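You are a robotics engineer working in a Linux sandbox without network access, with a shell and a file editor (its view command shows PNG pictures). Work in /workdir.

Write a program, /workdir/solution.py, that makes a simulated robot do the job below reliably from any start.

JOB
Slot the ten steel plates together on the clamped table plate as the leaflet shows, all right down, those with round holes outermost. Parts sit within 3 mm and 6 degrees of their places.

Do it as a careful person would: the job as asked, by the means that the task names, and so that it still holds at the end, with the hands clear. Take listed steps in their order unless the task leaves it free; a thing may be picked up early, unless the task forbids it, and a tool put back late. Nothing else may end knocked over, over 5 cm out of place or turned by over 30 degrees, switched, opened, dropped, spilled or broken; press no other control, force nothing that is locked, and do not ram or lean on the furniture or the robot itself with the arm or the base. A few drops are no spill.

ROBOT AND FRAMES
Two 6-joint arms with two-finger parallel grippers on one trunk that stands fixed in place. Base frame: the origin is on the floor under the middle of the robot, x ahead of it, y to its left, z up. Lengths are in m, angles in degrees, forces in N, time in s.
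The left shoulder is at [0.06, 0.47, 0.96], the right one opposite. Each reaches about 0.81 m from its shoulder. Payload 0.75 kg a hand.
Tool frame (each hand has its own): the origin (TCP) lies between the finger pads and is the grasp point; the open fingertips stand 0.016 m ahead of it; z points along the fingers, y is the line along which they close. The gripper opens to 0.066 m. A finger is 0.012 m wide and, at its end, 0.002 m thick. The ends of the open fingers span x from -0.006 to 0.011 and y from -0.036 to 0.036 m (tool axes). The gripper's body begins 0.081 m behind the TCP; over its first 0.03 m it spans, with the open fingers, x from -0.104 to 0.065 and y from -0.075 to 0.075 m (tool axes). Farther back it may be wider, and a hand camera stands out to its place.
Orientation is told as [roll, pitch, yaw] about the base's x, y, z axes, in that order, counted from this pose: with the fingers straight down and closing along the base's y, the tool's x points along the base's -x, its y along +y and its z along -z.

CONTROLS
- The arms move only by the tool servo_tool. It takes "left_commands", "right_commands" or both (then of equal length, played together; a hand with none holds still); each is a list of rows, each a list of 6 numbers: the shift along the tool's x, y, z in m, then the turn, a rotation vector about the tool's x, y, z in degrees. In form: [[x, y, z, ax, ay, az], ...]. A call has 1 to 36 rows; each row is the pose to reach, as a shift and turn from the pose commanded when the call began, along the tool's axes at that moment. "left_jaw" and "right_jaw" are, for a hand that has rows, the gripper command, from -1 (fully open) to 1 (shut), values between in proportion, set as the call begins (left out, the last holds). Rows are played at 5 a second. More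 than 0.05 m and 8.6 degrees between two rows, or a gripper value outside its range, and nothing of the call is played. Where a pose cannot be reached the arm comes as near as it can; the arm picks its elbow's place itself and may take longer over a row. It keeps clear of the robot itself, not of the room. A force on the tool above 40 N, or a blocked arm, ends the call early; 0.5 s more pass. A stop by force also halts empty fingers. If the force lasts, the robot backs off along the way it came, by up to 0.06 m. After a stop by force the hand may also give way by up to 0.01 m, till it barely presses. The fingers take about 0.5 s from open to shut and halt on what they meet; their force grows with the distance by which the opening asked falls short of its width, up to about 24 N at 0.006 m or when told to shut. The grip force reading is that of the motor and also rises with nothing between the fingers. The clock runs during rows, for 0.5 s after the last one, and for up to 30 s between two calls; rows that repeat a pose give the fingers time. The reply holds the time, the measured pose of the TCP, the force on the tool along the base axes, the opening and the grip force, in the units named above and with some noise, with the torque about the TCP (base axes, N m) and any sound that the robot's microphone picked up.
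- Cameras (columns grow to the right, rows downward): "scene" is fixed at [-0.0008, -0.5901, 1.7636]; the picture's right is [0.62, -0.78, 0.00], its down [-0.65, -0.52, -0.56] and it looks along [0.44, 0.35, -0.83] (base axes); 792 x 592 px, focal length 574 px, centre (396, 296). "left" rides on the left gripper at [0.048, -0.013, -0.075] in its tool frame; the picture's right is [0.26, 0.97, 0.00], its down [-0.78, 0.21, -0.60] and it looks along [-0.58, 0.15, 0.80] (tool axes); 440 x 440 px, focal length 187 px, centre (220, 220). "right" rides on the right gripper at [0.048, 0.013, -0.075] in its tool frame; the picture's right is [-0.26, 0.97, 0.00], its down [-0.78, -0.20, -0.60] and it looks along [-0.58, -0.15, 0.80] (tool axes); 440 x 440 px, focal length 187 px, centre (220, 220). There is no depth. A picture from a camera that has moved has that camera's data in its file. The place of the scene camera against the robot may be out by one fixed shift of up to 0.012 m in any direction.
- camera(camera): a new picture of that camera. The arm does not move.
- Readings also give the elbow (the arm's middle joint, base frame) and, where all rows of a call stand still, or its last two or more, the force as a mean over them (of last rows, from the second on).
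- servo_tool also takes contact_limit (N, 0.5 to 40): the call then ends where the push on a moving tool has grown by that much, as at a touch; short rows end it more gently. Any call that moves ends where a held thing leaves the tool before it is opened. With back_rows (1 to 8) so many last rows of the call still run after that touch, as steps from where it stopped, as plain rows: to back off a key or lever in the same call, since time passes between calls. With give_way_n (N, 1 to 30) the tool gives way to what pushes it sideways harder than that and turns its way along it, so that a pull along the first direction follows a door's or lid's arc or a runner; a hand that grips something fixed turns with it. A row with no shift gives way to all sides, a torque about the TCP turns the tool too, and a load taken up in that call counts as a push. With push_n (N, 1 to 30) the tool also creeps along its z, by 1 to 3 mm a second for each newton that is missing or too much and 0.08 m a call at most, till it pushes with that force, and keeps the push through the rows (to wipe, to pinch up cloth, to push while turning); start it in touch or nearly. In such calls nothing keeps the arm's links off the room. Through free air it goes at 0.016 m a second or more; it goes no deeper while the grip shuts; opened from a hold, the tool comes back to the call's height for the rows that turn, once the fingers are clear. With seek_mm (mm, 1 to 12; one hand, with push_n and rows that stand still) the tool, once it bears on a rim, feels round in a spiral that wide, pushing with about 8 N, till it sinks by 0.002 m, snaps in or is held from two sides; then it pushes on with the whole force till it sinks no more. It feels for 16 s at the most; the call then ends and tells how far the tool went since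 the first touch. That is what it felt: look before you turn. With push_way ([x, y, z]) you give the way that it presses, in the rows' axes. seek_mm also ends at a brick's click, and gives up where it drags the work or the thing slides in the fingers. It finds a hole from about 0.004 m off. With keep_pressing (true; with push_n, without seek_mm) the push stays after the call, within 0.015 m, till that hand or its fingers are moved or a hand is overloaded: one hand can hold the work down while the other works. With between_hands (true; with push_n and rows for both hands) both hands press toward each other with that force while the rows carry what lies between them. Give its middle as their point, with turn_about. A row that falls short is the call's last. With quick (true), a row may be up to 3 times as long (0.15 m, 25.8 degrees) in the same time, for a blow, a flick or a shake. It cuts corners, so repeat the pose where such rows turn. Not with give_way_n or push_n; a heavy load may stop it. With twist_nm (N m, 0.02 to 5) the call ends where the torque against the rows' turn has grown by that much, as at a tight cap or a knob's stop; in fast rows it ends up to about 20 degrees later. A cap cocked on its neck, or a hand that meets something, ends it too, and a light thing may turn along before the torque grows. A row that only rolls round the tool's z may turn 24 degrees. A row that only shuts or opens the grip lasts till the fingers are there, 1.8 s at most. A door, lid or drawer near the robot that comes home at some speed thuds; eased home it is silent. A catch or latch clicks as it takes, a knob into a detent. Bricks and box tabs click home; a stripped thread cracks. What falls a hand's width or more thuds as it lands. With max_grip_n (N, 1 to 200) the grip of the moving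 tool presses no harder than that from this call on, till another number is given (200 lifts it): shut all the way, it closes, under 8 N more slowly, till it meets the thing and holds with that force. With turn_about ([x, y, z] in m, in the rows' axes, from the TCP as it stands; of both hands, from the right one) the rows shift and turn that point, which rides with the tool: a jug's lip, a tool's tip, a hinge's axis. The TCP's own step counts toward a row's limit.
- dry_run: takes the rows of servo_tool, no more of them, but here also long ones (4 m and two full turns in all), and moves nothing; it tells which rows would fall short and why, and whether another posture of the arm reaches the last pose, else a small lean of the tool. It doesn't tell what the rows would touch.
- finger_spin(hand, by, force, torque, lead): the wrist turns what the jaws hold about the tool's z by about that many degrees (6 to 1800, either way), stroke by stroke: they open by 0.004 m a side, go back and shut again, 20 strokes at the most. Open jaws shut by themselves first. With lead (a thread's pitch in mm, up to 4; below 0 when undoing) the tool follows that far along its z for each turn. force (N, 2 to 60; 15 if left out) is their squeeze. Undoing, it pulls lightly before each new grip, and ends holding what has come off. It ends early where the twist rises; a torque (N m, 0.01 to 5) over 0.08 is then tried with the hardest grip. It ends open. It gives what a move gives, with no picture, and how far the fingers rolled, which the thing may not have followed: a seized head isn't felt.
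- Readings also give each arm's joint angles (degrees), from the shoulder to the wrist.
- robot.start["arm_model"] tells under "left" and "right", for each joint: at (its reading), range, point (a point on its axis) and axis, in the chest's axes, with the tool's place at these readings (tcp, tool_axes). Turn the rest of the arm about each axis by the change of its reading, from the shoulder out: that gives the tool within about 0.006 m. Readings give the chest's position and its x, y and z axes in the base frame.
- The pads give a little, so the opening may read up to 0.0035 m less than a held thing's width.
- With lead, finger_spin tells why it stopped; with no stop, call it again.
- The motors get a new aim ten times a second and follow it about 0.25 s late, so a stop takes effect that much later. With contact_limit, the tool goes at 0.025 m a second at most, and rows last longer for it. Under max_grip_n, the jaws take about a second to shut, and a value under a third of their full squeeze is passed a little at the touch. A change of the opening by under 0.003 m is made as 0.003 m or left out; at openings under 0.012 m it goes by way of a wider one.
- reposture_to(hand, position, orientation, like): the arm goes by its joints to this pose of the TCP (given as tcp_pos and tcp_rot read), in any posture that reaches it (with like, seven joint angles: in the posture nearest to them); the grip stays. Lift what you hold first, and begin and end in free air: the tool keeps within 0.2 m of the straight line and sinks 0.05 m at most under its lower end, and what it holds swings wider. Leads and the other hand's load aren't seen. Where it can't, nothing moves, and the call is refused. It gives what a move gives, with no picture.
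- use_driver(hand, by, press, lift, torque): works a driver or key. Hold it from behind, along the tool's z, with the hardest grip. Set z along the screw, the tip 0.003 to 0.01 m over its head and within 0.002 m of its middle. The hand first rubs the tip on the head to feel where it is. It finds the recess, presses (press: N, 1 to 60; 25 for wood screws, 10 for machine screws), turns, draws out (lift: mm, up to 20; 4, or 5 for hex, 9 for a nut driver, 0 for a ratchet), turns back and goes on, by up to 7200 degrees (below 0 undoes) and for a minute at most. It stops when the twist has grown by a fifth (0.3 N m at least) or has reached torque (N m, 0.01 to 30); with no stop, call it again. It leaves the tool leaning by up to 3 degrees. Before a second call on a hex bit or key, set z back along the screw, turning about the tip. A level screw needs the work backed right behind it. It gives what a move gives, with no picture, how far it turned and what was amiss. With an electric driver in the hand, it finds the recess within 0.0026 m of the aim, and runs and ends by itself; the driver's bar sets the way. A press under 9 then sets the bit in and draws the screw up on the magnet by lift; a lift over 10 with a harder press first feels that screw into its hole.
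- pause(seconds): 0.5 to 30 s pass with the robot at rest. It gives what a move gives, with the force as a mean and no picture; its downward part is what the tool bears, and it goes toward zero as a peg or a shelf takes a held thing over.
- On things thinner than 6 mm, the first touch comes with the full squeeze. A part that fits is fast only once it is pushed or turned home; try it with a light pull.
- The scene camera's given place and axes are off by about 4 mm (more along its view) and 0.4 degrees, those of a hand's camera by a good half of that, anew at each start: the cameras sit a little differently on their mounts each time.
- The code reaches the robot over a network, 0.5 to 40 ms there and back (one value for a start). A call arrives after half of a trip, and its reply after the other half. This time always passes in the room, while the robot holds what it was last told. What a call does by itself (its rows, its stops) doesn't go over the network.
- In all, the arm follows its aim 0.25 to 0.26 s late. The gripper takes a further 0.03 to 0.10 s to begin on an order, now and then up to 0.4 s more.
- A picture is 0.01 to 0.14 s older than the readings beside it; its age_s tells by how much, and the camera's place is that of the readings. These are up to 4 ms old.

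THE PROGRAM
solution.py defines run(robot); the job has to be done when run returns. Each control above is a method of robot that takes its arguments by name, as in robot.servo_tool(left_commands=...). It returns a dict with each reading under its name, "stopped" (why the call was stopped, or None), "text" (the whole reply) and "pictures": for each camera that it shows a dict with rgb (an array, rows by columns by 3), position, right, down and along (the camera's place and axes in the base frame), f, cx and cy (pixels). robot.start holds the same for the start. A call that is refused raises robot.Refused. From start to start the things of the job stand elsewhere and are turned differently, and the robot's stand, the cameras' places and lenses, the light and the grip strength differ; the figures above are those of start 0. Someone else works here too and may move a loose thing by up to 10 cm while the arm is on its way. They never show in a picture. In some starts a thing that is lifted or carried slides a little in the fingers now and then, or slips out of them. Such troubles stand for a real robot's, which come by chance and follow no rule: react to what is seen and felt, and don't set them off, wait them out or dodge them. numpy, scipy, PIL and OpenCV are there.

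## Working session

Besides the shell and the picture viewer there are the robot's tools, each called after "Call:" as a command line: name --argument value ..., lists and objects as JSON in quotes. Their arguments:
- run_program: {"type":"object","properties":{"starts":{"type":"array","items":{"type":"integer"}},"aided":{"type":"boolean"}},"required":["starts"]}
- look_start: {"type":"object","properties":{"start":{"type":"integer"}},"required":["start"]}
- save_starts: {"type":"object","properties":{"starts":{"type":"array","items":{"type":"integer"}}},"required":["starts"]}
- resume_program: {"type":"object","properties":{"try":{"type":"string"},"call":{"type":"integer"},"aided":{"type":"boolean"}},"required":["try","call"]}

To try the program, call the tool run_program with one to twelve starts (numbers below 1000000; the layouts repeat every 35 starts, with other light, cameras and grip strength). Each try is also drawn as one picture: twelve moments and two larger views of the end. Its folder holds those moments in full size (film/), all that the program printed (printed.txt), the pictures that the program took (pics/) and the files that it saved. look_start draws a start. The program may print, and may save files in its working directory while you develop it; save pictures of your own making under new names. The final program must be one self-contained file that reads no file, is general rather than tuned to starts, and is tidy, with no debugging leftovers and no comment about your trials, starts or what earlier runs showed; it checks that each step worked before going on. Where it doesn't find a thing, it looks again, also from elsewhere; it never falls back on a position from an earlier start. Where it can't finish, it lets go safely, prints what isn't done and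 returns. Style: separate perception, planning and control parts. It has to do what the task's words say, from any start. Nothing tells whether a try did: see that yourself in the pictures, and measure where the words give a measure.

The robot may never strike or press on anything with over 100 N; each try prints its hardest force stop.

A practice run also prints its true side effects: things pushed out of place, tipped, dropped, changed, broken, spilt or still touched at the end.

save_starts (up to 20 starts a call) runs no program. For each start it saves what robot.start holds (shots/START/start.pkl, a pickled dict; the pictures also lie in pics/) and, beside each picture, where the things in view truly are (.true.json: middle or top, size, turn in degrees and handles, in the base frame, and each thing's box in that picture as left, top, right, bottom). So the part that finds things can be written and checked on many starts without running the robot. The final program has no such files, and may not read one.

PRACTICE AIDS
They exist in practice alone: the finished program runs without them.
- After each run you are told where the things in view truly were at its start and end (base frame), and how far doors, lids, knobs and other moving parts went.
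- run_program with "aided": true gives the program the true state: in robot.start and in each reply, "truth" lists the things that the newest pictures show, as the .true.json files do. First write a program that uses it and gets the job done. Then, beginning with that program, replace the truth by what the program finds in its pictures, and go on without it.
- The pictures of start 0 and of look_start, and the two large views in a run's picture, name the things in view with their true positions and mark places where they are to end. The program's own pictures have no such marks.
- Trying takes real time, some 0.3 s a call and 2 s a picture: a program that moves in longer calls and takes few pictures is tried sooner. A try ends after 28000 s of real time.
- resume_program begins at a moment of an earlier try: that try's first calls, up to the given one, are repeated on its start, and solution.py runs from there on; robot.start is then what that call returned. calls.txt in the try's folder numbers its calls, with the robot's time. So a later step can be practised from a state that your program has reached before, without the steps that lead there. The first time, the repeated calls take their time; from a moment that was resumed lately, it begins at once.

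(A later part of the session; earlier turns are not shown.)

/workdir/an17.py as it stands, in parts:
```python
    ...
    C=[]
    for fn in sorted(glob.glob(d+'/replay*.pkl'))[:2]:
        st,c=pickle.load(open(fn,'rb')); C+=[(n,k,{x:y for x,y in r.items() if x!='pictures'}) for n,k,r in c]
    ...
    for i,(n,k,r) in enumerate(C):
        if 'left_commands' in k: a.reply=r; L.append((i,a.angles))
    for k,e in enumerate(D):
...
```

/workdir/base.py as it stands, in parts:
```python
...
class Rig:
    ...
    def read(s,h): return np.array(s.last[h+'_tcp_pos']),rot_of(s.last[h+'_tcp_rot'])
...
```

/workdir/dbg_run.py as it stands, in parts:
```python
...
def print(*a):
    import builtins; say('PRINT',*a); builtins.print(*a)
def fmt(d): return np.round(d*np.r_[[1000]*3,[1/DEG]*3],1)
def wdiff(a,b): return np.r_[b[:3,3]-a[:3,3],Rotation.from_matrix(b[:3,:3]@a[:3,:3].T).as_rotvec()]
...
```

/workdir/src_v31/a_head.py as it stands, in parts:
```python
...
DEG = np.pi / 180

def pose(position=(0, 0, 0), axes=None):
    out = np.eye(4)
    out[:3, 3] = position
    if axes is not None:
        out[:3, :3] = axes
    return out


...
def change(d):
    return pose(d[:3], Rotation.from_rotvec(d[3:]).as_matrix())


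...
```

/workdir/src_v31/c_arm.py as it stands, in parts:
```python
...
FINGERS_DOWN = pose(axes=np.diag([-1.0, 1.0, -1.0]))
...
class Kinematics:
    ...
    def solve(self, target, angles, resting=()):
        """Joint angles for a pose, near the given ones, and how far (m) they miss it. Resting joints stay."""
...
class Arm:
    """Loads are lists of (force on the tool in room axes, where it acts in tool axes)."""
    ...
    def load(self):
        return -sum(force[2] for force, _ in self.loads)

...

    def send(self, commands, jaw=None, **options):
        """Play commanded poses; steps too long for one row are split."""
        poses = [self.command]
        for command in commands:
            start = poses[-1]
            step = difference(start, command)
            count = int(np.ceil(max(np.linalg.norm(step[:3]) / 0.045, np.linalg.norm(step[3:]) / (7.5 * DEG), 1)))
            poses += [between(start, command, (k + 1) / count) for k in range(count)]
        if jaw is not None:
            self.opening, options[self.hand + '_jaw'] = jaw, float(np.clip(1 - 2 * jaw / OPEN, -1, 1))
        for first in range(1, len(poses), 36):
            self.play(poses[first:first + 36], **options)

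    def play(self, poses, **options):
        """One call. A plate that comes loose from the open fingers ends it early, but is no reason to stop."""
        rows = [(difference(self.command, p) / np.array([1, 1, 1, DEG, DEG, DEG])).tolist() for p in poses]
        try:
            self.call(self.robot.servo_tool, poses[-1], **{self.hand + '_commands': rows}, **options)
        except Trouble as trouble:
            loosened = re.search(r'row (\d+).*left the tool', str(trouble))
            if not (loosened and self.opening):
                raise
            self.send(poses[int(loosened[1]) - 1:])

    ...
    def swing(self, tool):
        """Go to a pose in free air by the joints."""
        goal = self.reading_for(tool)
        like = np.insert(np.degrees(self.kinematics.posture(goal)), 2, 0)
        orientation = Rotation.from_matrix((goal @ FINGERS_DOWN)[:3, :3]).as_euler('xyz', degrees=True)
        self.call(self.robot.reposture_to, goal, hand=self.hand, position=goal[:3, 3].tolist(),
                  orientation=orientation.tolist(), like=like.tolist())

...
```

```bash
cd /workdir && cat src/g_main.py; cat dbg.py dbg_run.py
```

```text
# ======================================================================================
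# The job, step by step
# ======================================================================================
class Job:
    SHORT_GRIP, SHORT_LEANS = 0.046, (42, 37, 32, 26, 22)
    MID_GRIP, FAR_GRIP, END_GRIP, LONG_LEANS = 0.02, 0.03, 0.105, (32, 26, 38)
    MOST_TILT = 24

    def __init__(self, robot):
        arms = [Arm(robot, 'left'), Arm(robot, 'right')]
        self.sight = Sight(robot, arms)
        self.hands = left, right = [Hand(arm, self.sight) for arm in arms]
        left.helper, right.helper = right, left
        self.done = self.sight.slotted

    def do(self):
        self.find_table()
        self.find_plates()
        for seat, length, holed in seats_in_order(self.sight.table.world):
            self.fill(seat, length, holed)
        self.check()

    # ---- finding things ---------------------------------------------------------------
    def find_table(self):
        sight = self.sight
        for hand in self.hands:
            hand.arm.swing(aside_pose(hand.arm))
        sight.find_table(sight.scene_view())
        self.rest()
        sight.update_hands()
        if not (sight.table or sight.find_table(sight.scene_view())
                or any(sight.find_table(sight.hand_view(hand.arm), 3) for hand in self.hands)):
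            raise Trouble('the table plate is not found')

    def find_plates(self, upset=()):
        sight, survey = self.sight, Survey(self.sight, upset)
        self.rest()
        for looks in [FIRST_LOOKS] + FURTHER_LOOKS:
            for hand in self.hands:
                for tool in survey_poses(hand.arm, sight.table.world, looks):
                    hand.arm.swing(tool)
                    survey.add_view(hand.arm)
                hand.rest()
            if survey.complete():
                break
        for plate in sight.loose:
            plate.parked = plate.length == SHORT and sight.over_table(plate.world)

    def overlook(self):
        for hand in self.hands:
            hand.overlook()
        self.sight.look([hand.arm for hand in self.hands])

    def next_plate(self, length, holed):
        """The plate of this kind that is waiting halfway, or else the one farthest out.

        The plain plates go in first, so when a holed one is due, all that are left have holes.
        """
        for looked in (False, True):
            loose = [plate for plate in self.sight.loose if plate.length == length and (holed or not plate.holed)]
            if loose:
                plate = max(loose, key=lambda one: (one.likely, one.parked, one.holed, np.hypot(*one.world[:2, 3])))
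                plate.set_holed(holed)
                return plate
            if not looked:
                self.find_plates()
        raise Trouble('the next plate is not found standing')

    def nearest_hand(self, place):
        return min(self.hands, key=lambda hand: np.linalg.norm(hand.arm.kinematics.shoulder - place[:3, 3]))

    # ---- trying again -----------------------------------------------------------------
    def rest(self):
        for hand in self.hands:
            hand.rest()

    @staticmethod
    def persist(hand, step, *arguments):
        """Do a step with a held plate, again if it fails with the plate still in the hand."""
        for tries_left in (2, 1, 0):
            try:
                return step(*arguments)
            except Trouble as trouble:
                if not (tries_left and hand.holding):
                    raise
                print('Once more, since', trouble)

    def clear_hands(self):
        """Let go of everything, where it can stand, and draw both hands back."""
        for hand in self.hands:
            with suppress(Trouble):
                if hand.holding:
                    hand.put_back()
                elif hand.plate:
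                    hand.let_go()
        for hand in sorted(self.hands, key=lambda hand: not hand.watching):
            with suppress(Trouble):
                hand.retreat()

    def fill(self, seat, length, holed):
        for tries_left in (3, 2, 1, 0):
            plate = self.next_plate(length, holed)
            plate.face(seat)
            source = plate.world
            try:
                return self.place_long(plate, seat) if length == LONG else self.place_short(plate, seat)
            except Trouble as trouble:
                if not tries_left:
                    raise
                print('Looking again, since', trouble)
                self.take_stock(plate, source, seat)
                if any(other.seat is seat for other in self.done):
                    return

    def take_stock(self, plate, source, seat):
        """After a failed step, see where the plate has got to, and set right what leans."""
        self.clear_hands()
        self.overlook()
        if plate not in self.done:
            if self.sight.finds_in(plate, seat):
                self.done.append(plate)
            else:
                self.search_for(plate, source, seat)
                self.overlook()
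        with suppress(Trouble):
            self.straighten(self.hands[0])
        self.clear_hands()

    def search_for(self, lost, source, seat):
        places = [source, seat] + [station_on(self.sight.table.world)] * (lost.length == SHORT)
        self.sight.plates.remove(lost)
        self.find_plates([Plate(place, lost.length) for place in places])
        for plate in self.sight.loose:
            plate.face(seat)
            plate.seat = seat
            if plate.down:
                plate.set_holed(lost.holed)
                self.done.append(plate)

    # ---- long plates ------------------------------------------------------------------
    def place_long(self, plate, seat):
        """Stand the plate tilted on the table plate, draw its tabs into their slots and push it upright."""
        hand = self.nearest_hand(plate.world)
        way = way_to(hand.arm, seat)
        lean = choose_lean(hand.arm, plate.world, way * self.MID_GRIP, self.LONG_LEANS)
        far = not hand.arm.reaches(perched(seat, self.MOST_TILT, 0, 0.016) @ grip_pose(way * self.MID_GRIP, lean))
        offset = way * (self.FAR_GRIP if far else self.MID_GRIP)
        spot = seat @ shift(far * way * (TABLE_SIZE[1] / 2 - TAB_AT - TAB_WIDTH / 2 - 0.003))
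        hand.take(plate, grip_pose(offset, lean))
        self.persist(hand, hand.carry, spot, hand.PERCH)
        self.persist(hand, hand.show, seat)
        self.persist(hand, hand.set_down, spot, *((0.006, STRETCHED) if far else (0.0005, BENT)))
        plate.seat = seat
        if far:
            hand.see_held()
            hand.shift_grip(offset, way * self.END_GRIP, lean)
            offset = way * self.END_GRIP
            self.persist(hand, hand.slide_home, seat)
        for tries_left in (2, 1, 0):
            self.persist(hand, hand.drag_in, seat)
            hand.let_go()
            hand.stand_up(plate, offset, lean)
            if plate.down:
                break
            if not tries_left:
                raise Trouble('a long plate does not sink into its slots')
            hand.close_on(plate)
            hand.see_held()
        self.done.append(plate)
        hand.withdraw(plate)
        self.straighten(hand)
        hand.leave(seat)

    def straighten(self, hand):
        """Set upright any long plate that leans in its slots, where it would bar the short ones."""
        for _ in range(5):
            self.sight.look(hand.eyes)
            for plate in self.sight.unbraced:
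                self.sight.examine(plate)
            plate = next((plate for plate in self.sight.unbraced if abs(tilt_of(plate.world)) > 3.5), None)
            if not plate:
                return
            offset, lean = way_to(hand.arm, plate.seat) * np.array([self.END_GRIP, self.LONG_LEANS[0]])
            hand.reach_for(plate, grip_pose(offset, lean, -0.002), HEIGHT)
            hand.arm.set_jaw(FORK)
            hand.stand_up(plate, offset, lean)
            hand.withdraw(plate)

    # ---- short plates -----------------------------------------------------------------
    def short_grip(self, hand, place):
        offset = way_to(hand.arm, place) * self.SHORT_GRIP
        return offset, choose_lean(hand.arm, place, offset, self.SHORT_LEANS)

    def place_short(self, plate, seat):
        """Slot the plate in. If its seat is on the other hand's side, it is left halfway for that hand."""
        hand, fetcher = self.nearest_hand(seat), self.nearest_hand(plate.world)
        if fetcher is not hand and not plate.parked:
            station = station_on(self.sight.table.world)
            hand.rest()
            fetcher.take(plate, grip_pose(*self.short_grip(fetcher, plate.world)))
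            self.persist(fetcher, fetcher.carry, station, 0, WELL_BENT)
            self.persist(fetcher, fetcher.show, station)
            self.persist(fetcher, fetcher.park, station)
            fetcher.leave(station)
        hand.helper.rest()
        hand.take(plate, grip_pose(*self.short_grip(hand, plate.world)))
        self.persist(hand, hand.carry, seat)
        self.persist(hand, hand.show, seat)
        self.persist(hand, hand.slot_in, seat)
        hand.let_go()
        plate.seat, plate.parked = seat, False
        self.done.append(plate)
        self.settle(hand, plate)
        hand.leave(seat)

    def settle(self, hand, plate):
        """See that a short plate has dropped right down, and push it if it has not."""
        for tries_left in (2, 1, 0):
            plate.local = plate.seat
            hand.withdraw(plate)
            hand.see_standing(plate, (1, 1, 6), (0.7, 1, 0.5))
            if plate.down:
                plate.local = plate.seat
                return
            if tries_left:
                hand.push_down(plate, *self.short_grip(hand, plate.seat))

    # ---- the end ----------------------------------------------------------------------
    def check(self):
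        """Look the finished grid over from both sides, and push down what stands proud."""
        sight = self.sight
        for _ in range(3):
            self.overlook()
            self.rest()
            for plate in self.done:
                if plate.length == SHORT:
                    sight.examine(plate)
            proud = [plate for plate in self.done if not plate.down]
            for plate in proud:
                hand = self.nearest_hand(plate.seat)
                hand.push_down(plate, *self.short_grip(hand, plate.seat))
                plate.local = plate.seat
                hand.withdraw(plate)
                hand.leave(plate.seat)
                hand.rest()
            if not proud:
                return

    def report(self):
        missing = len(LONG_SEATS) + len(SHORT_SEATS) - len(self.done)
        proud = sum(not plate.down for plate in self.done)
        if missing or proud:
            print('Not done: %d plates are not slotted in, and %d are not right down.' % (missing, proud))
        else:
            print('All ten plates are slotted in and right down.')


def run(robot):
    job = Job(robot)
    try:
        job.do()
    except Trouble as trouble:
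        print('Giving up, since', trouble)
        job.clear_hands()
    job.report()
def draw_fit(view, parts, solids, scale=2, lift=0.7):
    im=cv2.resize((255*(view.rgb/255.)**lift).astype(np.uint8),None,fx=scale,fy=scale,interpolation=cv2.INTER_CUBIC)
    cs,_=cv2.findContours(cv2.resize(view.hidden,None,fx=scale,fy=scale,interpolation=0),cv2.RETR_LIST,cv2.CHAIN_APPROX_SIMPLE)
    cv2.drawContours(im,cs,-1,(0,150,255),1)
    for p in parts:
        o=Outline(view,p,solids)
        if not len(o): continue
        px=o.drawn()[1]; s=o.support()
        for (u,v),w in zip((px+0.5)*scale,s):
            u=int(u);v=int(v); im[v:v+1+(scale>2),u:u+1+(scale>2)]=(0,255,0) if w>0.35 else (255,0,0)
    return im

import pickle,time
np.set_printoptions(suppress=True,linewidth=200,precision=2)
LOG=open('log.txt','w')
def say(*a):
    import builtins; builtins.print(*a,file=LOG,flush=True)
def print(*a):
    import builtins; say('PRINT',*a); builtins.print(*a)
def fmt(d): return np.round(d*np.r_[[1000]*3,[1/DEG]*3],1)
def wdiff(a,b): return np.r_[b[:3,3]-a[:3,3],Rotation.from_matrix(b[:3,:3]@a[:3,:3].T).as_rotvec()]
COUNT=[0]; SEAT=[]; DATA=[]; REC=[]
_look=Sight.look
def look(s,arms,plate=None,*a,**kw):
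    t0=time.time(); r=_look(s,arms,plate,*a,**kw); n=COUNT[0]; COUNT[0]+=1
    txt='#%d c%d '%(n,len(REC[0].calls))+('DROPPED VIEW ' if len(s.views)<len(arms) else '')
    for v in s.views:
        h=v.frame.parent; a=[a for a in arms if s.hands[a] is h][0]
        txt+=' %s surprise %s sup %.2f'%(a.hand[0],fmt(wdiff(h.expected,h.local)),support([v],[p for p in s.parts if p is not plate],s.parts))
        cv2.imwrite('f%03d_%s.jpg'%(n,a.hand),draw_fit(v,s.parts,s.parts)[...,::-1],[1,92])
    if plate and s.views:
        txt+='\n      plate moved %s sup %s'%(fmt(difference(plate.expected,plate.local)),np.array([support([v],[plate],s.parts) for v in s.views]))
        if SEAT: txt+=' off %s'%fmt(difference(SEAT[0],plate.world))+(' tabs %s'%(tab_edges(plate.world,SEAT[0])[:,1:]*1000).round(1).tolist() if plate.length==LONG else '')
        try:
            W=pose((0.58,0.005,0.754))@inverse(s.table.world)@plate.world; c=apply(W,(0,0,0.022 if plate.length==LONG else 0.025))
            t=min([t for t in TRUTH if 'centre' in t and ('long' if plate.length==LONG else 'short') in t['name']],key=lambda t:np.linalg.norm(c-t['centre']))
            txt+=' ERR %s yaw %.1f tilt %.1f/%s'%(((c-t['centre'])*1000).round(1),(np.arctan2(W[1,0],W[0,0])/DEG-t['yaw']+90)%180-90,np.arccos(W[2,2])/DEG,t['tilt'])
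        except Exception: pass
    say(txt); return r
Sight.look=look
_move=Arm.move
def move(a,*T,**kw):
    _move(a,*T,**kw); say('   go',a.hand[0],fmt(wdiff(T[-1],a.tool)),'q',np.degrees(a.angles).round(0),'F',a.reply[a.hand+'_wrist_force'],'w',a.width)
Arm.move=move
_track=Arm.track
def track(a,path,loads,braced,**kw):
    q0=a.angles; way=_track(a,path,loads,braced,**kw); q=a.angles
    DATA.append(dict(hand=a.hand,q0=q0,q=q,goal=path[-1],cmd=a.kinematics.solve(a.command,q)[0],way=way,loads=loads,path=path,braced=braced,bias=a.lag_bias.copy(),F=a.reply[a.hand+'_wrist_force']))
    return way
Arm.track=track
def traced(cls,name):
    f=getattr(cls,name)
    def g(*a,**k):
        if name in('place_long','place_short'): SEAT[:]=[a[2]]; say('=== plate',a[1].world[:3,3],'to',a[2][:3,3],'call',len(REC[0].calls))
        else: say('>',name,'c%d'%len(REC[0].calls))
        if name in('park','slot_in'): SEAT[:]=[a[1]]
        return f(*a,**k)
    setattr(cls,name,g)
for n in 'reach_for close_on carry let_go withdraw set_down drag_in shift_grip slide_home creep stand_up slot_in park pass_level align push_down put_back retreat'.split(): traced(Hand,n)
for n in 'place_long place_short straighten find_plates check take_stock'.split(): traced(Job,n)
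_complete=Survey.complete
def complete(v):
    r=_complete(v); say('SURVEY',r,'table',fmt(difference(pose((0.58,0.005,0.754)),v.sight.table.world)))
    for p in v.sight.loose:
        h=p.holed; W=pose((0.58,0.005,0.754))@inverse(v.sight.table.world)@p.world
        say('   ',p.length,h,'' if p.likely else 'STRAY',(W[:3,3]*1000).round(1),'yaw %.1f holes %.2f'%(np.arctan2(W[1,0],W[0,0])/DEG,v.holes(p)),np.array([support([w],[p],v.sight.parts) for w in v.views])); p.set_holed(h)
    return r
Survey.complete=complete
_examine=Sight.examine
def examine(s,p):
    _examine(s,p); d=difference(p.seat,p.local)
    if np.abs(d).max()>1e-6: say('   FAULT',p.seat[:3,3],fmt(d))
Sight.examine=examine
_nudge=Arm.nudge
def nudge(a,T):
    _nudge(a,T); say('     nudge',fmt(wdiff(T,a.tool)),'F',a.reply[a.hand+'_wrist_force'])
Arm.nudge=nudge
TRUTH=[]
class Recorder:
    def __init__(s,robot): s.robot=robot; s.start=robot.start; s.Refused=robot.Refused; s.calls=[]
    def __getattr__(s,name):
        f=getattr(s.robot,name)
        def g(**kw):
            r=f(**kw); keep={k:v for k,v in r.items() if k not in('pictures','text','truth')}
            if name=='camera': keep['pictures']={k:dict(p,rgb=cv2.imencode('.png',np.ascontiguousarray(p['rgb']))[1]) for k,p in r['pictures'].items()}
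            s.calls.append((name,kw,keep))
            if r.get('truth'): TRUTH[:]=r['truth'] if isinstance(r['truth'],list) else r['truth'].get('things',[])
            if r.get('stopped'): say('   STOPPED call',len(s.calls),r['text'][:400])
            return r
        return g
_run=run
def run(robot):
    robot=Recorder(robot); REC.append(robot); t0=time.time()
    try: _run(robot)
    except Exception as e:
        import traceback; say(traceback.format_exc()); print(repr(e))
    say('real time %.0f'%(time.time()-t0))
    pickle.dump(GL,open('glances.pkl','wb'))
    for k in range(0,len(robot.calls),200): pickle.dump((robot.start,robot.calls[k:k+200]),open('replay%d.pkl'%(k//200),'wb'))
    pickle.dump(DATA,open('data.pkl','wb'))
_glance=Sight.glance
def glance(s,arm,plate,*a):
    b=plate.local; _glance(s,arm,plate,*a); n=COUNT[0]; COUNT[0]+=1; pad=pose(apply(inverse(b),PAD))
    say('#%d c%d GLANCE %s sup %.2f'%(n,len(REC[0].calls),fmt(difference(b@pad,plate.local@pad)),support(s.views,[plate],s.parts)))
    cv2.imwrite('f%03d_%s.jpg'%(n,arm.hand),draw_fit(s.views[0],[plate],s.parts)[...,::-1],[1,92])
    GL.append(dict(call=len(REC[0].calls),hand=arm.hand,before=b,after=plate.local,length=plate.length,holed=plate.holed,camera=s.cameras[arm].local,n=len(a),picture=REC[0].calls[-1][2]['pictures'][arm.hand],width=arm.width))
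Sight.glance=glance; GL=[]
```

```bash
cd /workdir && ls runs | tail -24; grep -n "=== plate\|STOPPED\|PRINT" runs/031_start33/log.txt | cut -c1-260 | head -40
```

```text
026_start17
027_start17
028_start15
028_start17
028_start19
028_start20
028_start23
028_start25
029_start13
029_start23
029_start25
030_start10
030_start11
030_start9
031_start24
031_start27
031_start29
031_start30
031_start32
031_start33
031_start34
031_start40
031_start41
031_start42
21:=== plate [0.65 0.3  0.74] to [ 0.6  -0.    0.75] call 23
33:   STOPPED call 32 time_s: 178.2
45:PRINT Looking again, since the left arm was stopped: stopped in row 7 (left hand): the held thing left the tool; the commanded pose is now the measured one
77:=== plate [0.65 0.31 0.74] to [ 0.6  -0.    0.75] call 66
89:   STOPPED call 75 time_s: 322.8
101:PRINT Once more, since the left arm was stopped: stopped in row 6 (left hand): the force on the tool passed its limit at 40 N (the readings are from after the stop); the commanded pose is now the measured one
103:   STOPPED call 76 time_s: 324.4
115:PRINT Once more, since the left arm was stopped: stopped in row 6 (left hand): the force on the tool passed its limit at 40 N (the readings are from after the stop); the commanded pose is now the measured one
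117:   STOPPED call 77 time_s: 325.8
129:PRINT Looking again, since the left arm was stopped: stopped in row 4 (left hand): the force on the tool passed its limit at 40 N (the readings are from after the stop); the commanded pose is now the measured one
133:   STOPPED call 78 time_s: 327.1
211:=== plate [0.49 0.3  0.74] to [ 0.6  -0.    0.75] call 146
310:PRINT Giving up, since the next plate is not found standing
313:PRINT Not done: 9 plates are not slotted in, and 0 are not right down.
```

```bash
cd /workdir && sed -n 1,160p runs/031_start33/log.txt | cut -c1-230
```

```text
> find_plates c5
#0 c7  l surprise [ -9.2 -10.1  -7.3  -0.9  -3.5  -1.2] sup 0.57
#1 c9  l surprise [-1.3 -4.5  3.2  0.   1.4 -1.5] sup 0.49
#2 c11  l surprise [-0.5  9.1 -5.4  3.3 -0.5  2.8] sup 0.52
#3 c13  l surprise [-0.7  0.8 -2.1  0.2 -1.1 -0.4] sup 0.53
#4 c16  r surprise [ -9.4 -13.7  -7.2   2.8   3.4  -2.9] sup 0.61
#5 c18  r surprise [ 1.7 -6.4 -3.2  0.1 -0.8 -2.5] sup 0.62
#6 c20  r surprise [ 5.1  7.9  7.5  1.8 -0.6  0.9] sup 0.61
#7 c22  r surprise [-3.   1.3 -2.4  0.4  0.2 -0.1] sup 0.58
SURVEY True table [-7.4 -5.9 -8.   0.   0.   0.1]
    0.27 True  [553.1 310.3 748.8] yaw 89.9 holes 0.51 [0.58 0.63 0.58 0.58 0.   0.   0.   0.  ]
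    0.27 True  [604.9 310.2 749.3] yaw 90.0 holes 0.41 [0.52 0.53 0.55 0.55 0.   0.   0.   0.  ]
    0.27 False  [501.5 310.2 748.7] yaw 90.0 holes 0.03 [0.43 0.46 0.5  0.39 0.   0.   0.   0.  ]
    0.27 False  [657.8 310.3 748.1] yaw 90.1 holes 0.05 [0.42 0.36 0.39 0.48 0.4  0.   0.   0.  ]
    0.17 False  [ 579.4 -185.   748.7] yaw -0.0 holes 0.11 [0.3  0.   0.   0.   0.51 0.6  0.5  0.61]
    0.17 True  [ 579.4 -277.3  748.5] yaw -0.0 holes 0.62 [0.   0.   0.   0.   0.58 0.6  0.61 0.61]
    0.17 False  [ 579.5 -323.4  748.6] yaw 0.0 holes 0.14 [0.   0.   0.   0.   0.46 0.54 0.57 0.48]
    0.17 False  [ 579.5 -231.2  748.3] yaw -0.0 holes 0.10 [0.   0.   0.   0.   0.48 0.71 0.47 0.53]
    0.17 True  [ 579.4 -369.6  748.8] yaw -179.9 holes 0.57 [0.   0.   0.   0.   0.49 0.61 0.66 0.46]
    0.17 False  [ 579.3 -415.6  749.2] yaw -180.0 holes 0.11 [0.   0.   0.   0.   0.34 0.48 0.6  0.4 ]
=== plate [0.65 0.3  0.74] to [ 0.6  -0.    0.75] call 23
> reach_for c23
   go l [-0.4 -1.1 -0.1  0.1 -0.1 -0.1] q [ 3. 62. 37. 33. 78. 87.] F [-16.1, 0.8, 1.6] w 0.0199
#8 c26  l surprise [-2.2  2.4 -3.1  1.4 -0.2  2. ] sup 0.54
      plate moved [-0.1  0.6  0.3 -0.   0.1 -0. ] sup [0.59] off [305.2 -52.3  -5.6  -0.6   0.1   0. ] tabs [[-50.3, -11.5], [-50.3, -11.7]] ERR [-1.   0.3  0.4] yaw 0.0 tilt 0.6/0
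   go l [-0.7 -0.1 -1.3 -0.   0.3  0.2] q [ 3. 64. 37. 35. 77. 83.] F [-13.6, 1.6, 2.9] w 0.0199
#9 c28  l surprise [-0.3  0.3 -1.2 -0.1  0.2  0.1] sup 0.50
      plate moved [-0.3  0.4  0.3  0.2  0.1  0. ] sup [0.59] off [304.9 -51.9  -5.3  -0.4   0.2   0. ] tabs [[-50.0, -11.1], [-49.9, -11.4]] ERR [-1.3 -0.   0.7] yaw 0.0 tilt 0.5/0
   go l [-0.5  1.3 -0.8 -0.   0.2 -0. ] q [ 3. 66. 37. 35. 76. 83.] F [-4.2, -1.2, 2.6] w 0.0199
> close_on c29
#10 c31 GLANCE [ 0.  -1.1  0.  -0.   0.  -0.3] sup 0.61
> carry c31
   STOPPED call 32 time_s: 178.2
left_tcp_pos: [0.6592, 0.3305, 0.8347]
left_tcp_rot: [-2.6, 34.7, 88.1]
left_wrist_force: [2.5, 1.0, -0.6]
left_mean force: [-1.55, 0.25, -4.82]
left_moment: [-0.02, 0.07, -0.03]
left_width: 0.0
left_gripper_force: 25.9
left_joint angles: [2.5, 64.6, 0.0, 32.3, 35.2, 81.4, 86.4]
left_elbow: [0.3558, 0.4569, 1.035]
right_tcp_pos: [0.408, -0.2852, 0.9916]
right_tcp_rot: [-4.3, 1.6, 33.
PRINT Looking again, since the left arm was stopped: stopped in row 7 (left hand): the held thing left the tool; the commanded pose is now the measured one
> take_stock c32
> let_go c32
> retreat c33
   go l [ 3.  -0.1 17.7 -0.3 -1.9  0.3] q [ 2. 58. 30. 35. 85. 90.] F [8.3, -0.6, -3.6] w 0.013
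> retreat c36
#11 c40  l surprise [ 1.4 -2.7  1.6 -0.9 -1.1  0.2] sup 0.48 r surprise [ 0.5 -1.   0.8 -0.1  1.2  0.1] sup 0.62
   FAULT [ 0.6  -0.    0.75] [ 0.   0.   0.  -6.5  0.   0. ]
> find_plates c40
#12 c44  l surprise [-1.3 -1.4 -0.1 -0.1 -0.1 -0.5] sup 0.55
#13 c46  l surprise [-0.5  1.  -1.3  0.2 -0.1  0.1] sup 0.54
#14 c48  l surprise [ 0.4  0.9 -0.3  0.  -0.2 -0.2] sup 0.53
#15 c51  r surprise [ 0.3  0.3 -0.6  0.   0.   0.5] sup 0.60
#16 c53  r surprise [ 0.4 -1.6 -1.6  0.  -0.1 -0.3] sup 0.64
#17 c55  r surprise [ 0.5  0.7 -0.3  0.2 -0.1 -0. ] sup 0.60
#18 c57  r surprise [-0.6  0.4 -1.   0.  -0.2 -0. ] sup 0.59
SURVEY True table [-7.4 -5.9 -8.   0.   0.   0.1]
    0.27 True  [553.6 310.5 748.9] yaw 89.8 holes 0.53 [0.64 0.58 0.57 0.   0.   0.   0.  ]
    0.27 True  [605.5 310.3 749.7] yaw 89.8 holes 0.44 [0.61 0.54 0.55 0.17 0.   0.   0.  ]
    0.27 False  [502.  310.3 748.6] yaw 89.9 holes 0.03 [0.44 0.51 0.38 0.   0.   0.   0.  ]
    0.27 False  [658.6 311.4 748. ] yaw 90.0 holes 0.06 [0.4  0.4  0.47 0.43 0.   0.   0.  ]
    0.17 True  [ 579.4 -277.2  748.7] yaw -0.1 holes 0.61 [0.   0.   0.   0.58 0.61 0.66 0.62]
    0.17 False  [ 579.6 -184.9  748.7] yaw 0.0 holes 0.13 [0.   0.   0.   0.49 0.59 0.49 0.62]
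    0.17 False  [ 579.2 -322.9  749.1] yaw -0.0 holes 0.15 [0.   0.   0.   0.42 0.55 0.57 0.46]
    0.17 False  [ 579.5 -231.1  748.4] yaw -0.0 holes 0.08 [0.   0.   0.   0.5  0.7  0.43 0.53]
    0.17 True  [ 579.2 -369.   749.2] yaw -0.0 holes 0.58 [0.   0.   0.   0.49 0.62 0.66 0.49]
    0.17 False  [ 579.1 -414.9  749.6] yaw 179.9 holes 0.11 [0.   0.   0.   0.38 0.5  0.58 0.4 ]
#19 c62  l surprise [ 0.5 -0.6 -0.1 -0.1 -0.1 -0. ] sup 0.55 r surprise [ 0.5 -0.5 -0.2 -0.   0.2 -0. ] sup 0.67
> straighten c62
#20 c64  l surprise [ 0.  -0.2  0.   0.   0.   0. ] sup 0.55 r surprise [-0.3  1.5  0.3  0.4  0.1  0.4] sup 0.65
> retreat c64
> retreat c65
=== plate [0.65 0.31 0.74] to [ 0.6  -0.    0.75] call 66
> reach_for c66
   go l [ 0.1 -0.3  0.3  0.1  0.1 -0.1] q [ 3. 62. 36. 34. 78. 84.] F [-20.2, 1.4, 1.8] w 0.0201
#21 c69  l surprise [-0.3 -0.1  0.1  0.1 -0.3  0. ] sup 0.54
      plate moved [-0.3  1.1  0.1 -0.4 -0.  -0.1] sup [0.59] off [306.1 -52.5  -5.9  -0.9  -0.2  -0.1] tabs [[-50.5, -12.1], [-50.7, -11.7]] ERR [-0.8  0.   0.1] yaw -0.1 tilt 0.9/0
   go l [ 1.4  0.2  1.   0.1 -0.3  0.2] q [ 3. 64. 37. 35. 76. 83.] F [-2.8, 0.9, 2.8] w 0.0201
#22 c71  l surprise [ 0.1  0.  -0.2 -0.1 -0.1 -0. ] sup 0.52
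      plate moved [-0.5  0.4  0.3  0.3  0.2  0.1] sup [0.54] off [305.6 -52.1  -5.6  -0.5  -0.1  -0. ] tabs [[-50.2, -11.6], [-50.2, -11.5]] ERR [-1.1 -0.4  0.4] yaw -0.0 tilt 0.5/0
   go l [ 0.   0.3  1.1  0.1 -0.  -0.1] q [ 3. 66. 36. 35. 77. 83.] F [-20.6, 0.4, 2.4] w 0.0201
> close_on c72
#23 c74 GLANCE [-0.  -1.   0.   0.2  0.  -0.1] sup 0.60
> carry c74
   STOPPED call 75 time_s: 322.8
left_tcp_pos: [0.6558, 0.3332, 0.8035]
left_tcp_rot: [-2.3, 33.3, 88.1]
left_wrist_force: [2.1, 0.5, -1.6]
left_moment: [-0.02, 0.17, -0.14]
left_width: 0.0037
left_gripper_force: 33.0
left_joint angles: [2.6, 65.6, 0.0, 35.8, 34.2, 77.8, 84.1]
left_elbow: [0.3579, 0.456, 1.0301]
right_tcp_pos: [0.4071, -0.2843, 0.9922]
right_tcp_rot: [-4.0, 1.7, 34.0]
right_wrist_force: [0.8, 0.0, 1
PRINT Once more, since the left arm was stopped: stopped in row 6 (left hand): the force on the tool passed its limit at 40 N (the readings are from after the stop); the commanded pose is now the measured one
> carry c75
   STOPPED call 76 time_s: 324.4
left_tcp_pos: [0.6555, 0.3343, 0.807]
left_tcp_rot: [-2.1, 33.5, 88.1]
left_wrist_force: [0.3, 0.4, -2.2]
left_moment: [-0.08, 0.11, -0.11]
left_width: 0.0037
left_gripper_force: 33.3
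left_joint angles: [2.4, 65.6, 0.0, 35.2, 34.3, 78.7, 84.3]
left_elbow: [0.3581, 0.4572, 1.0299]
right_tcp_pos: [0.4071, -0.2843, 0.9922]
right_tcp_rot: [-4.0, 1.7, 34.0]
right_wrist_force: [2.0, 0.3, 0
PRINT Once more, since the left arm was stopped: stopped in row 6 (left hand): the force on the tool passed its limit at 40 N (the readings are from after the stop); the commanded pose is now the measured one
> carry c76
   STOPPED call 77 time_s: 325.8
left_tcp_pos: [0.6551, 0.3351, 0.8082]
left_tcp_rot: [-2.5, 33.3, 87.8]
left_wrist_force: [10.3, 0.0, -1.3]
left_moment: [-0.06, 0.15, -0.1]
left_width: 0.0037
left_gripper_force: 33.0
left_joint angles: [2.4, 64.9, 0.0, 36.3, 34.2, 78.1, 83.9]
left_elbow: [0.357, 0.457, 1.0328]
right_tcp_pos: [0.4071, -0.2843, 0.9922]
right_tcp_rot: [-4.0, 1.7, 34.0]
right_wrist_force: [1.1, 1.1, 0.
PRINT Looking again, since the left arm was stopped: stopped in row 4 (left hand): the force on the tool passed its limit at 40 N (the readings are from after the stop); the commanded pose is now the measured one
> take_stock c77
> put_back c77
> carry c77
   STOPPED call 78 time_s: 327.1
left_tcp_pos: [0.6525, 0.3346, 0.8118]
left_tcp_rot: [-1.0, 33.5, 89.1]
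left_wrist_force: [10.7, 0.5, 2.8]
left_moment: [0.1, 0.28, -0.13]
left_width: 0.0037
left_gripper_force: 32.7
left_joint angles: [2.4, 64.8, 0.0, 35.9, 34.2, 79.3, 85.2]
left_elbow: [0.357, 0.458, 1.034]
right_tcp_pos: [0.4071, -0.2844, 0.9922]
right_tcp_rot: [-4.0, 1.7, 34.0]
right_wrist_force: [0.5, 1.0, 0.3]

> let_go c79
> withdraw c80
   go l [ 3.5 -0.2 13.5 -0.1 -1.6 -0.2] q [ 2. 61. 33. 34. 83. 87.] F [-4.5, 0.4, -5.0] w 0.0166
> retreat c81
   go l [ 2.3  0.2 14.8  0.  -1.7 -0.1] q [ 2. 58. 29. 33. 86. 90.] F [23.7, -0.8, 0.8] w 0.0166
> retreat c84
#24 c88  l surprise [ 0.4 -0.6  1.   0.2  0.1  0.1] sup 0.49 r surprise [ 0.5 -1.3 -0.2 -0.4 -0.  -0.4] sup 0.67
   FAULT [ 0.6  -0.    0.75] [ 0.   0.   0.  -6.5  0.   0. ]
> find_plates c88
#25 c92  l surprise [-0.8 -0.8 -0.1  0.  -0.1 -0.2] sup 0.55
#26 c94  l surprise [-0.4  0.  -0.1  0.3  0.   0.1] sup 0.54
#27 c96  l surprise [ 0.4 -0.   0.4 -0.   0.  -0.2] sup 0.50
#28 c99  r surprise [ 0.1  0.  -0.2  0.   0.1  0.2] sup 0.58
#29 c101  r surprise [ 0.5 -0.8 -1.4  0.  -0.1 -0.1] sup 0.64
#30 c103  r surprise [-0.1  0.8 -0.   0.  -0.  -0.1] sup 0.60
```

```bash
cd /workdir && cat off.py; cat an18.py | head -50; ls runs/031_start33 | grep -v jpg
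```

```text
import pickle,sys
src=''.join(open('src/%s.py'%n).read() for n in 'a_head b_track c_arm d_sight e_plan f_job g_main'.split())
exec(src)
np.set_printoptions(suppress=True,linewidth=200,precision=2)
class Fake:
    def __init__(s,n): s.start=pickle.load(open('shots/%d/start.pkl'%n,'rb'))
exec(open('dbg.py').read())
TRUE=[((x,0.31,0.748),90,LONG,h) for x,h in zip((0.502,0.554,0.606,0.658),(0,1,1,0))]+[((0.58,-0.185-0.046*k,0.748),0,SHORT,int(k in (2,4))) for k in range(6)]
class Replay:
    def __init__(s,d): s.start,s.calls=pickle.load(open(d+'/replay.pkl','rb')); s.k=0
    def camera(s,camera):
        p=dict(s.calls[s.k][2]['pictures'][camera]); p['rgb']=cv2.imdecode(p['rgb'],1); return dict(pictures={camera:p})
import glob,re,numpy as np
for fn in sorted(glob.glob('runs/02[0-9]_start*/log.txt')):
    L=open(fn).read().split('\n'); sups=[]
    for i,l in enumerate(L):
        if l.startswith('> find_plates'): sups=[]
        m=re.match(r'#\d+ c\d+ .*sup ([\d.]+)$',l)
        if m: sups.append(float(m[1]))
        if l.startswith('SURVEY') and i<60:
            rows=[]
            for r in L[i+1:i+12]:
                if not r.startswith('    0.'): break
                v=sorted(map(float,r[r.rindex('[')+1:r.rindex(']')].split())); rows.append(v[-2])
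            print(fn[5:16],l[7:12],'views %.2f'%np.mean(sups),'second',np.sort(rows))
calls.txt
data.pkl
film
film.png
glances.pkl
log.txt
pics
printed.txt
replay0.pkl
replay1.pkl
solution.py
```

```bash
cd /workdir && cat > an19.py <<'EOF'
import sys,glob
exec(open('off.py').read())
def calls(d):
    out=[]
    for f in sorted(glob.glob(d+'/replay*.pkl')):
        st,c=pickle.load(open(f,'rb')); out+=c
    return st,out
d=sys.argv[1]; want=[int(a) for a in sys.argv[2:]]
st,C=calls(d)
class R: start=st
arm=Arm(R,'left'); K=arm.kinematics; cmd=arm.command
for i,(name,kw,r) in enumerate(C):
    n=i+1
    if name=='servo_tool' and 'left_commands' in kw:
        q0=arm.angles; P=[cmd@change(np.array(row)*[1,1,1,DEG,DEG,DEG]) for row in kw['left_commands']]
        if n in want:
            print('call',n,{k:v for k,v in kw.items() if 'commands' not in k},'q0',np.degrees(q0),'F0',arm.reply['left_wrist_force'],arm.reply['left_moment'])
            print('   cmd0',np.degrees(K.solve(cmd,q0)[0]-q0))
            for p in P: print('       ',np.degrees(K.solve(p,q0)[0]-q0),fmt(wdiff(arm.reading,p)))
        r0=arm.reading
        arm.reply=r; cmd=P[-1]
        if r['stopped']: cmd=arm.reading
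        if n in want: print('   end ',np.degrees(arm.angles-q0),fmt(wdiff(r0,arm.reading)),r['left_wrist_force'],r['left_moment'],r['stopped'])
    elif name=='reposture_to' and kw['hand']=='left':
        arm.reply=r; cmd=pose(kw['position'],Rotation.from_euler('xyz',kw['orientation'],degrees=True).as_matrix())@FINGERS_DOWN
    if n>max(want): break
EOF
OMP_NUM_THREADS=1 timeout 300 python3 an19.py runs/031_start33 29 30 32 34 72 73 75 76 77 78 79 80 81 82 | grep -v "^PRINT"; cat runs/031_start33/printed.txt | head; sed -n 70,84p runs/031_start33/calls.txt | cut -c1-200
```

```text
call 29 {} q0 [ 2.71 64.11 36.67 35.03 76.63 83.44] F0 [-13.6, 1.6, 2.9] [0.01, 0.19, -0.11]
   cmd0 [-0.18 -0.51 -0.76  0.27 -0.14 -0.25]
Looking again, since the left arm was stopped: stopped in row 7 (left hand): the held thing left the tool; the commanded pose is now the measured one
Once more, since the left arm was stopped: stopped in row 6 (left hand): the force on the tool passed its limit at 40 N (the readings are from after the stop); the commanded pose is now the measured one
Once more, since the left arm was stopped: stopped in row 6 (left hand): the force on the tool passed its limit at 40 N (the readings are from after the stop); the commanded pose is now the measured one
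Looking again, since the left arm was stopped: stopped in row 4 (left hand): the force on the tool passed its limit at 40 N (the readings are from after the stop); the commanded pose is now the measured one
Giving up, since the next plate is not found standing
Not done: 9 plates are not slotted in, and 0 are not right down.
70 315.9 s servo_tool
71 316.0 s camera
72 318.9 s servo_tool
73 320.7 s servo_tool
74 320.7 s camera
75 322.8 s servo_tool
76 324.4 s servo_tool
77 325.8 s servo_tool
78 327.1 s servo_tool
79 328.0 s servo_tool
80 329.7 s servo_tool
81 331.9 s servo_tool
82 334.0 s servo_tool
83 336.0 s reposture_to
84 338.5 s servo_toolTraceback (most recent call last):
  File "/workdir/an19.py", line 19, in <module>
    for p in P: print('       ',np.degrees(K.solve(p,q0)[0]-q0),fmt(wdiff(arm.reading,p)))
                                                                ^^^
NameError: name 'fmt' is not defined. Did you mean: 'Fit'?
```

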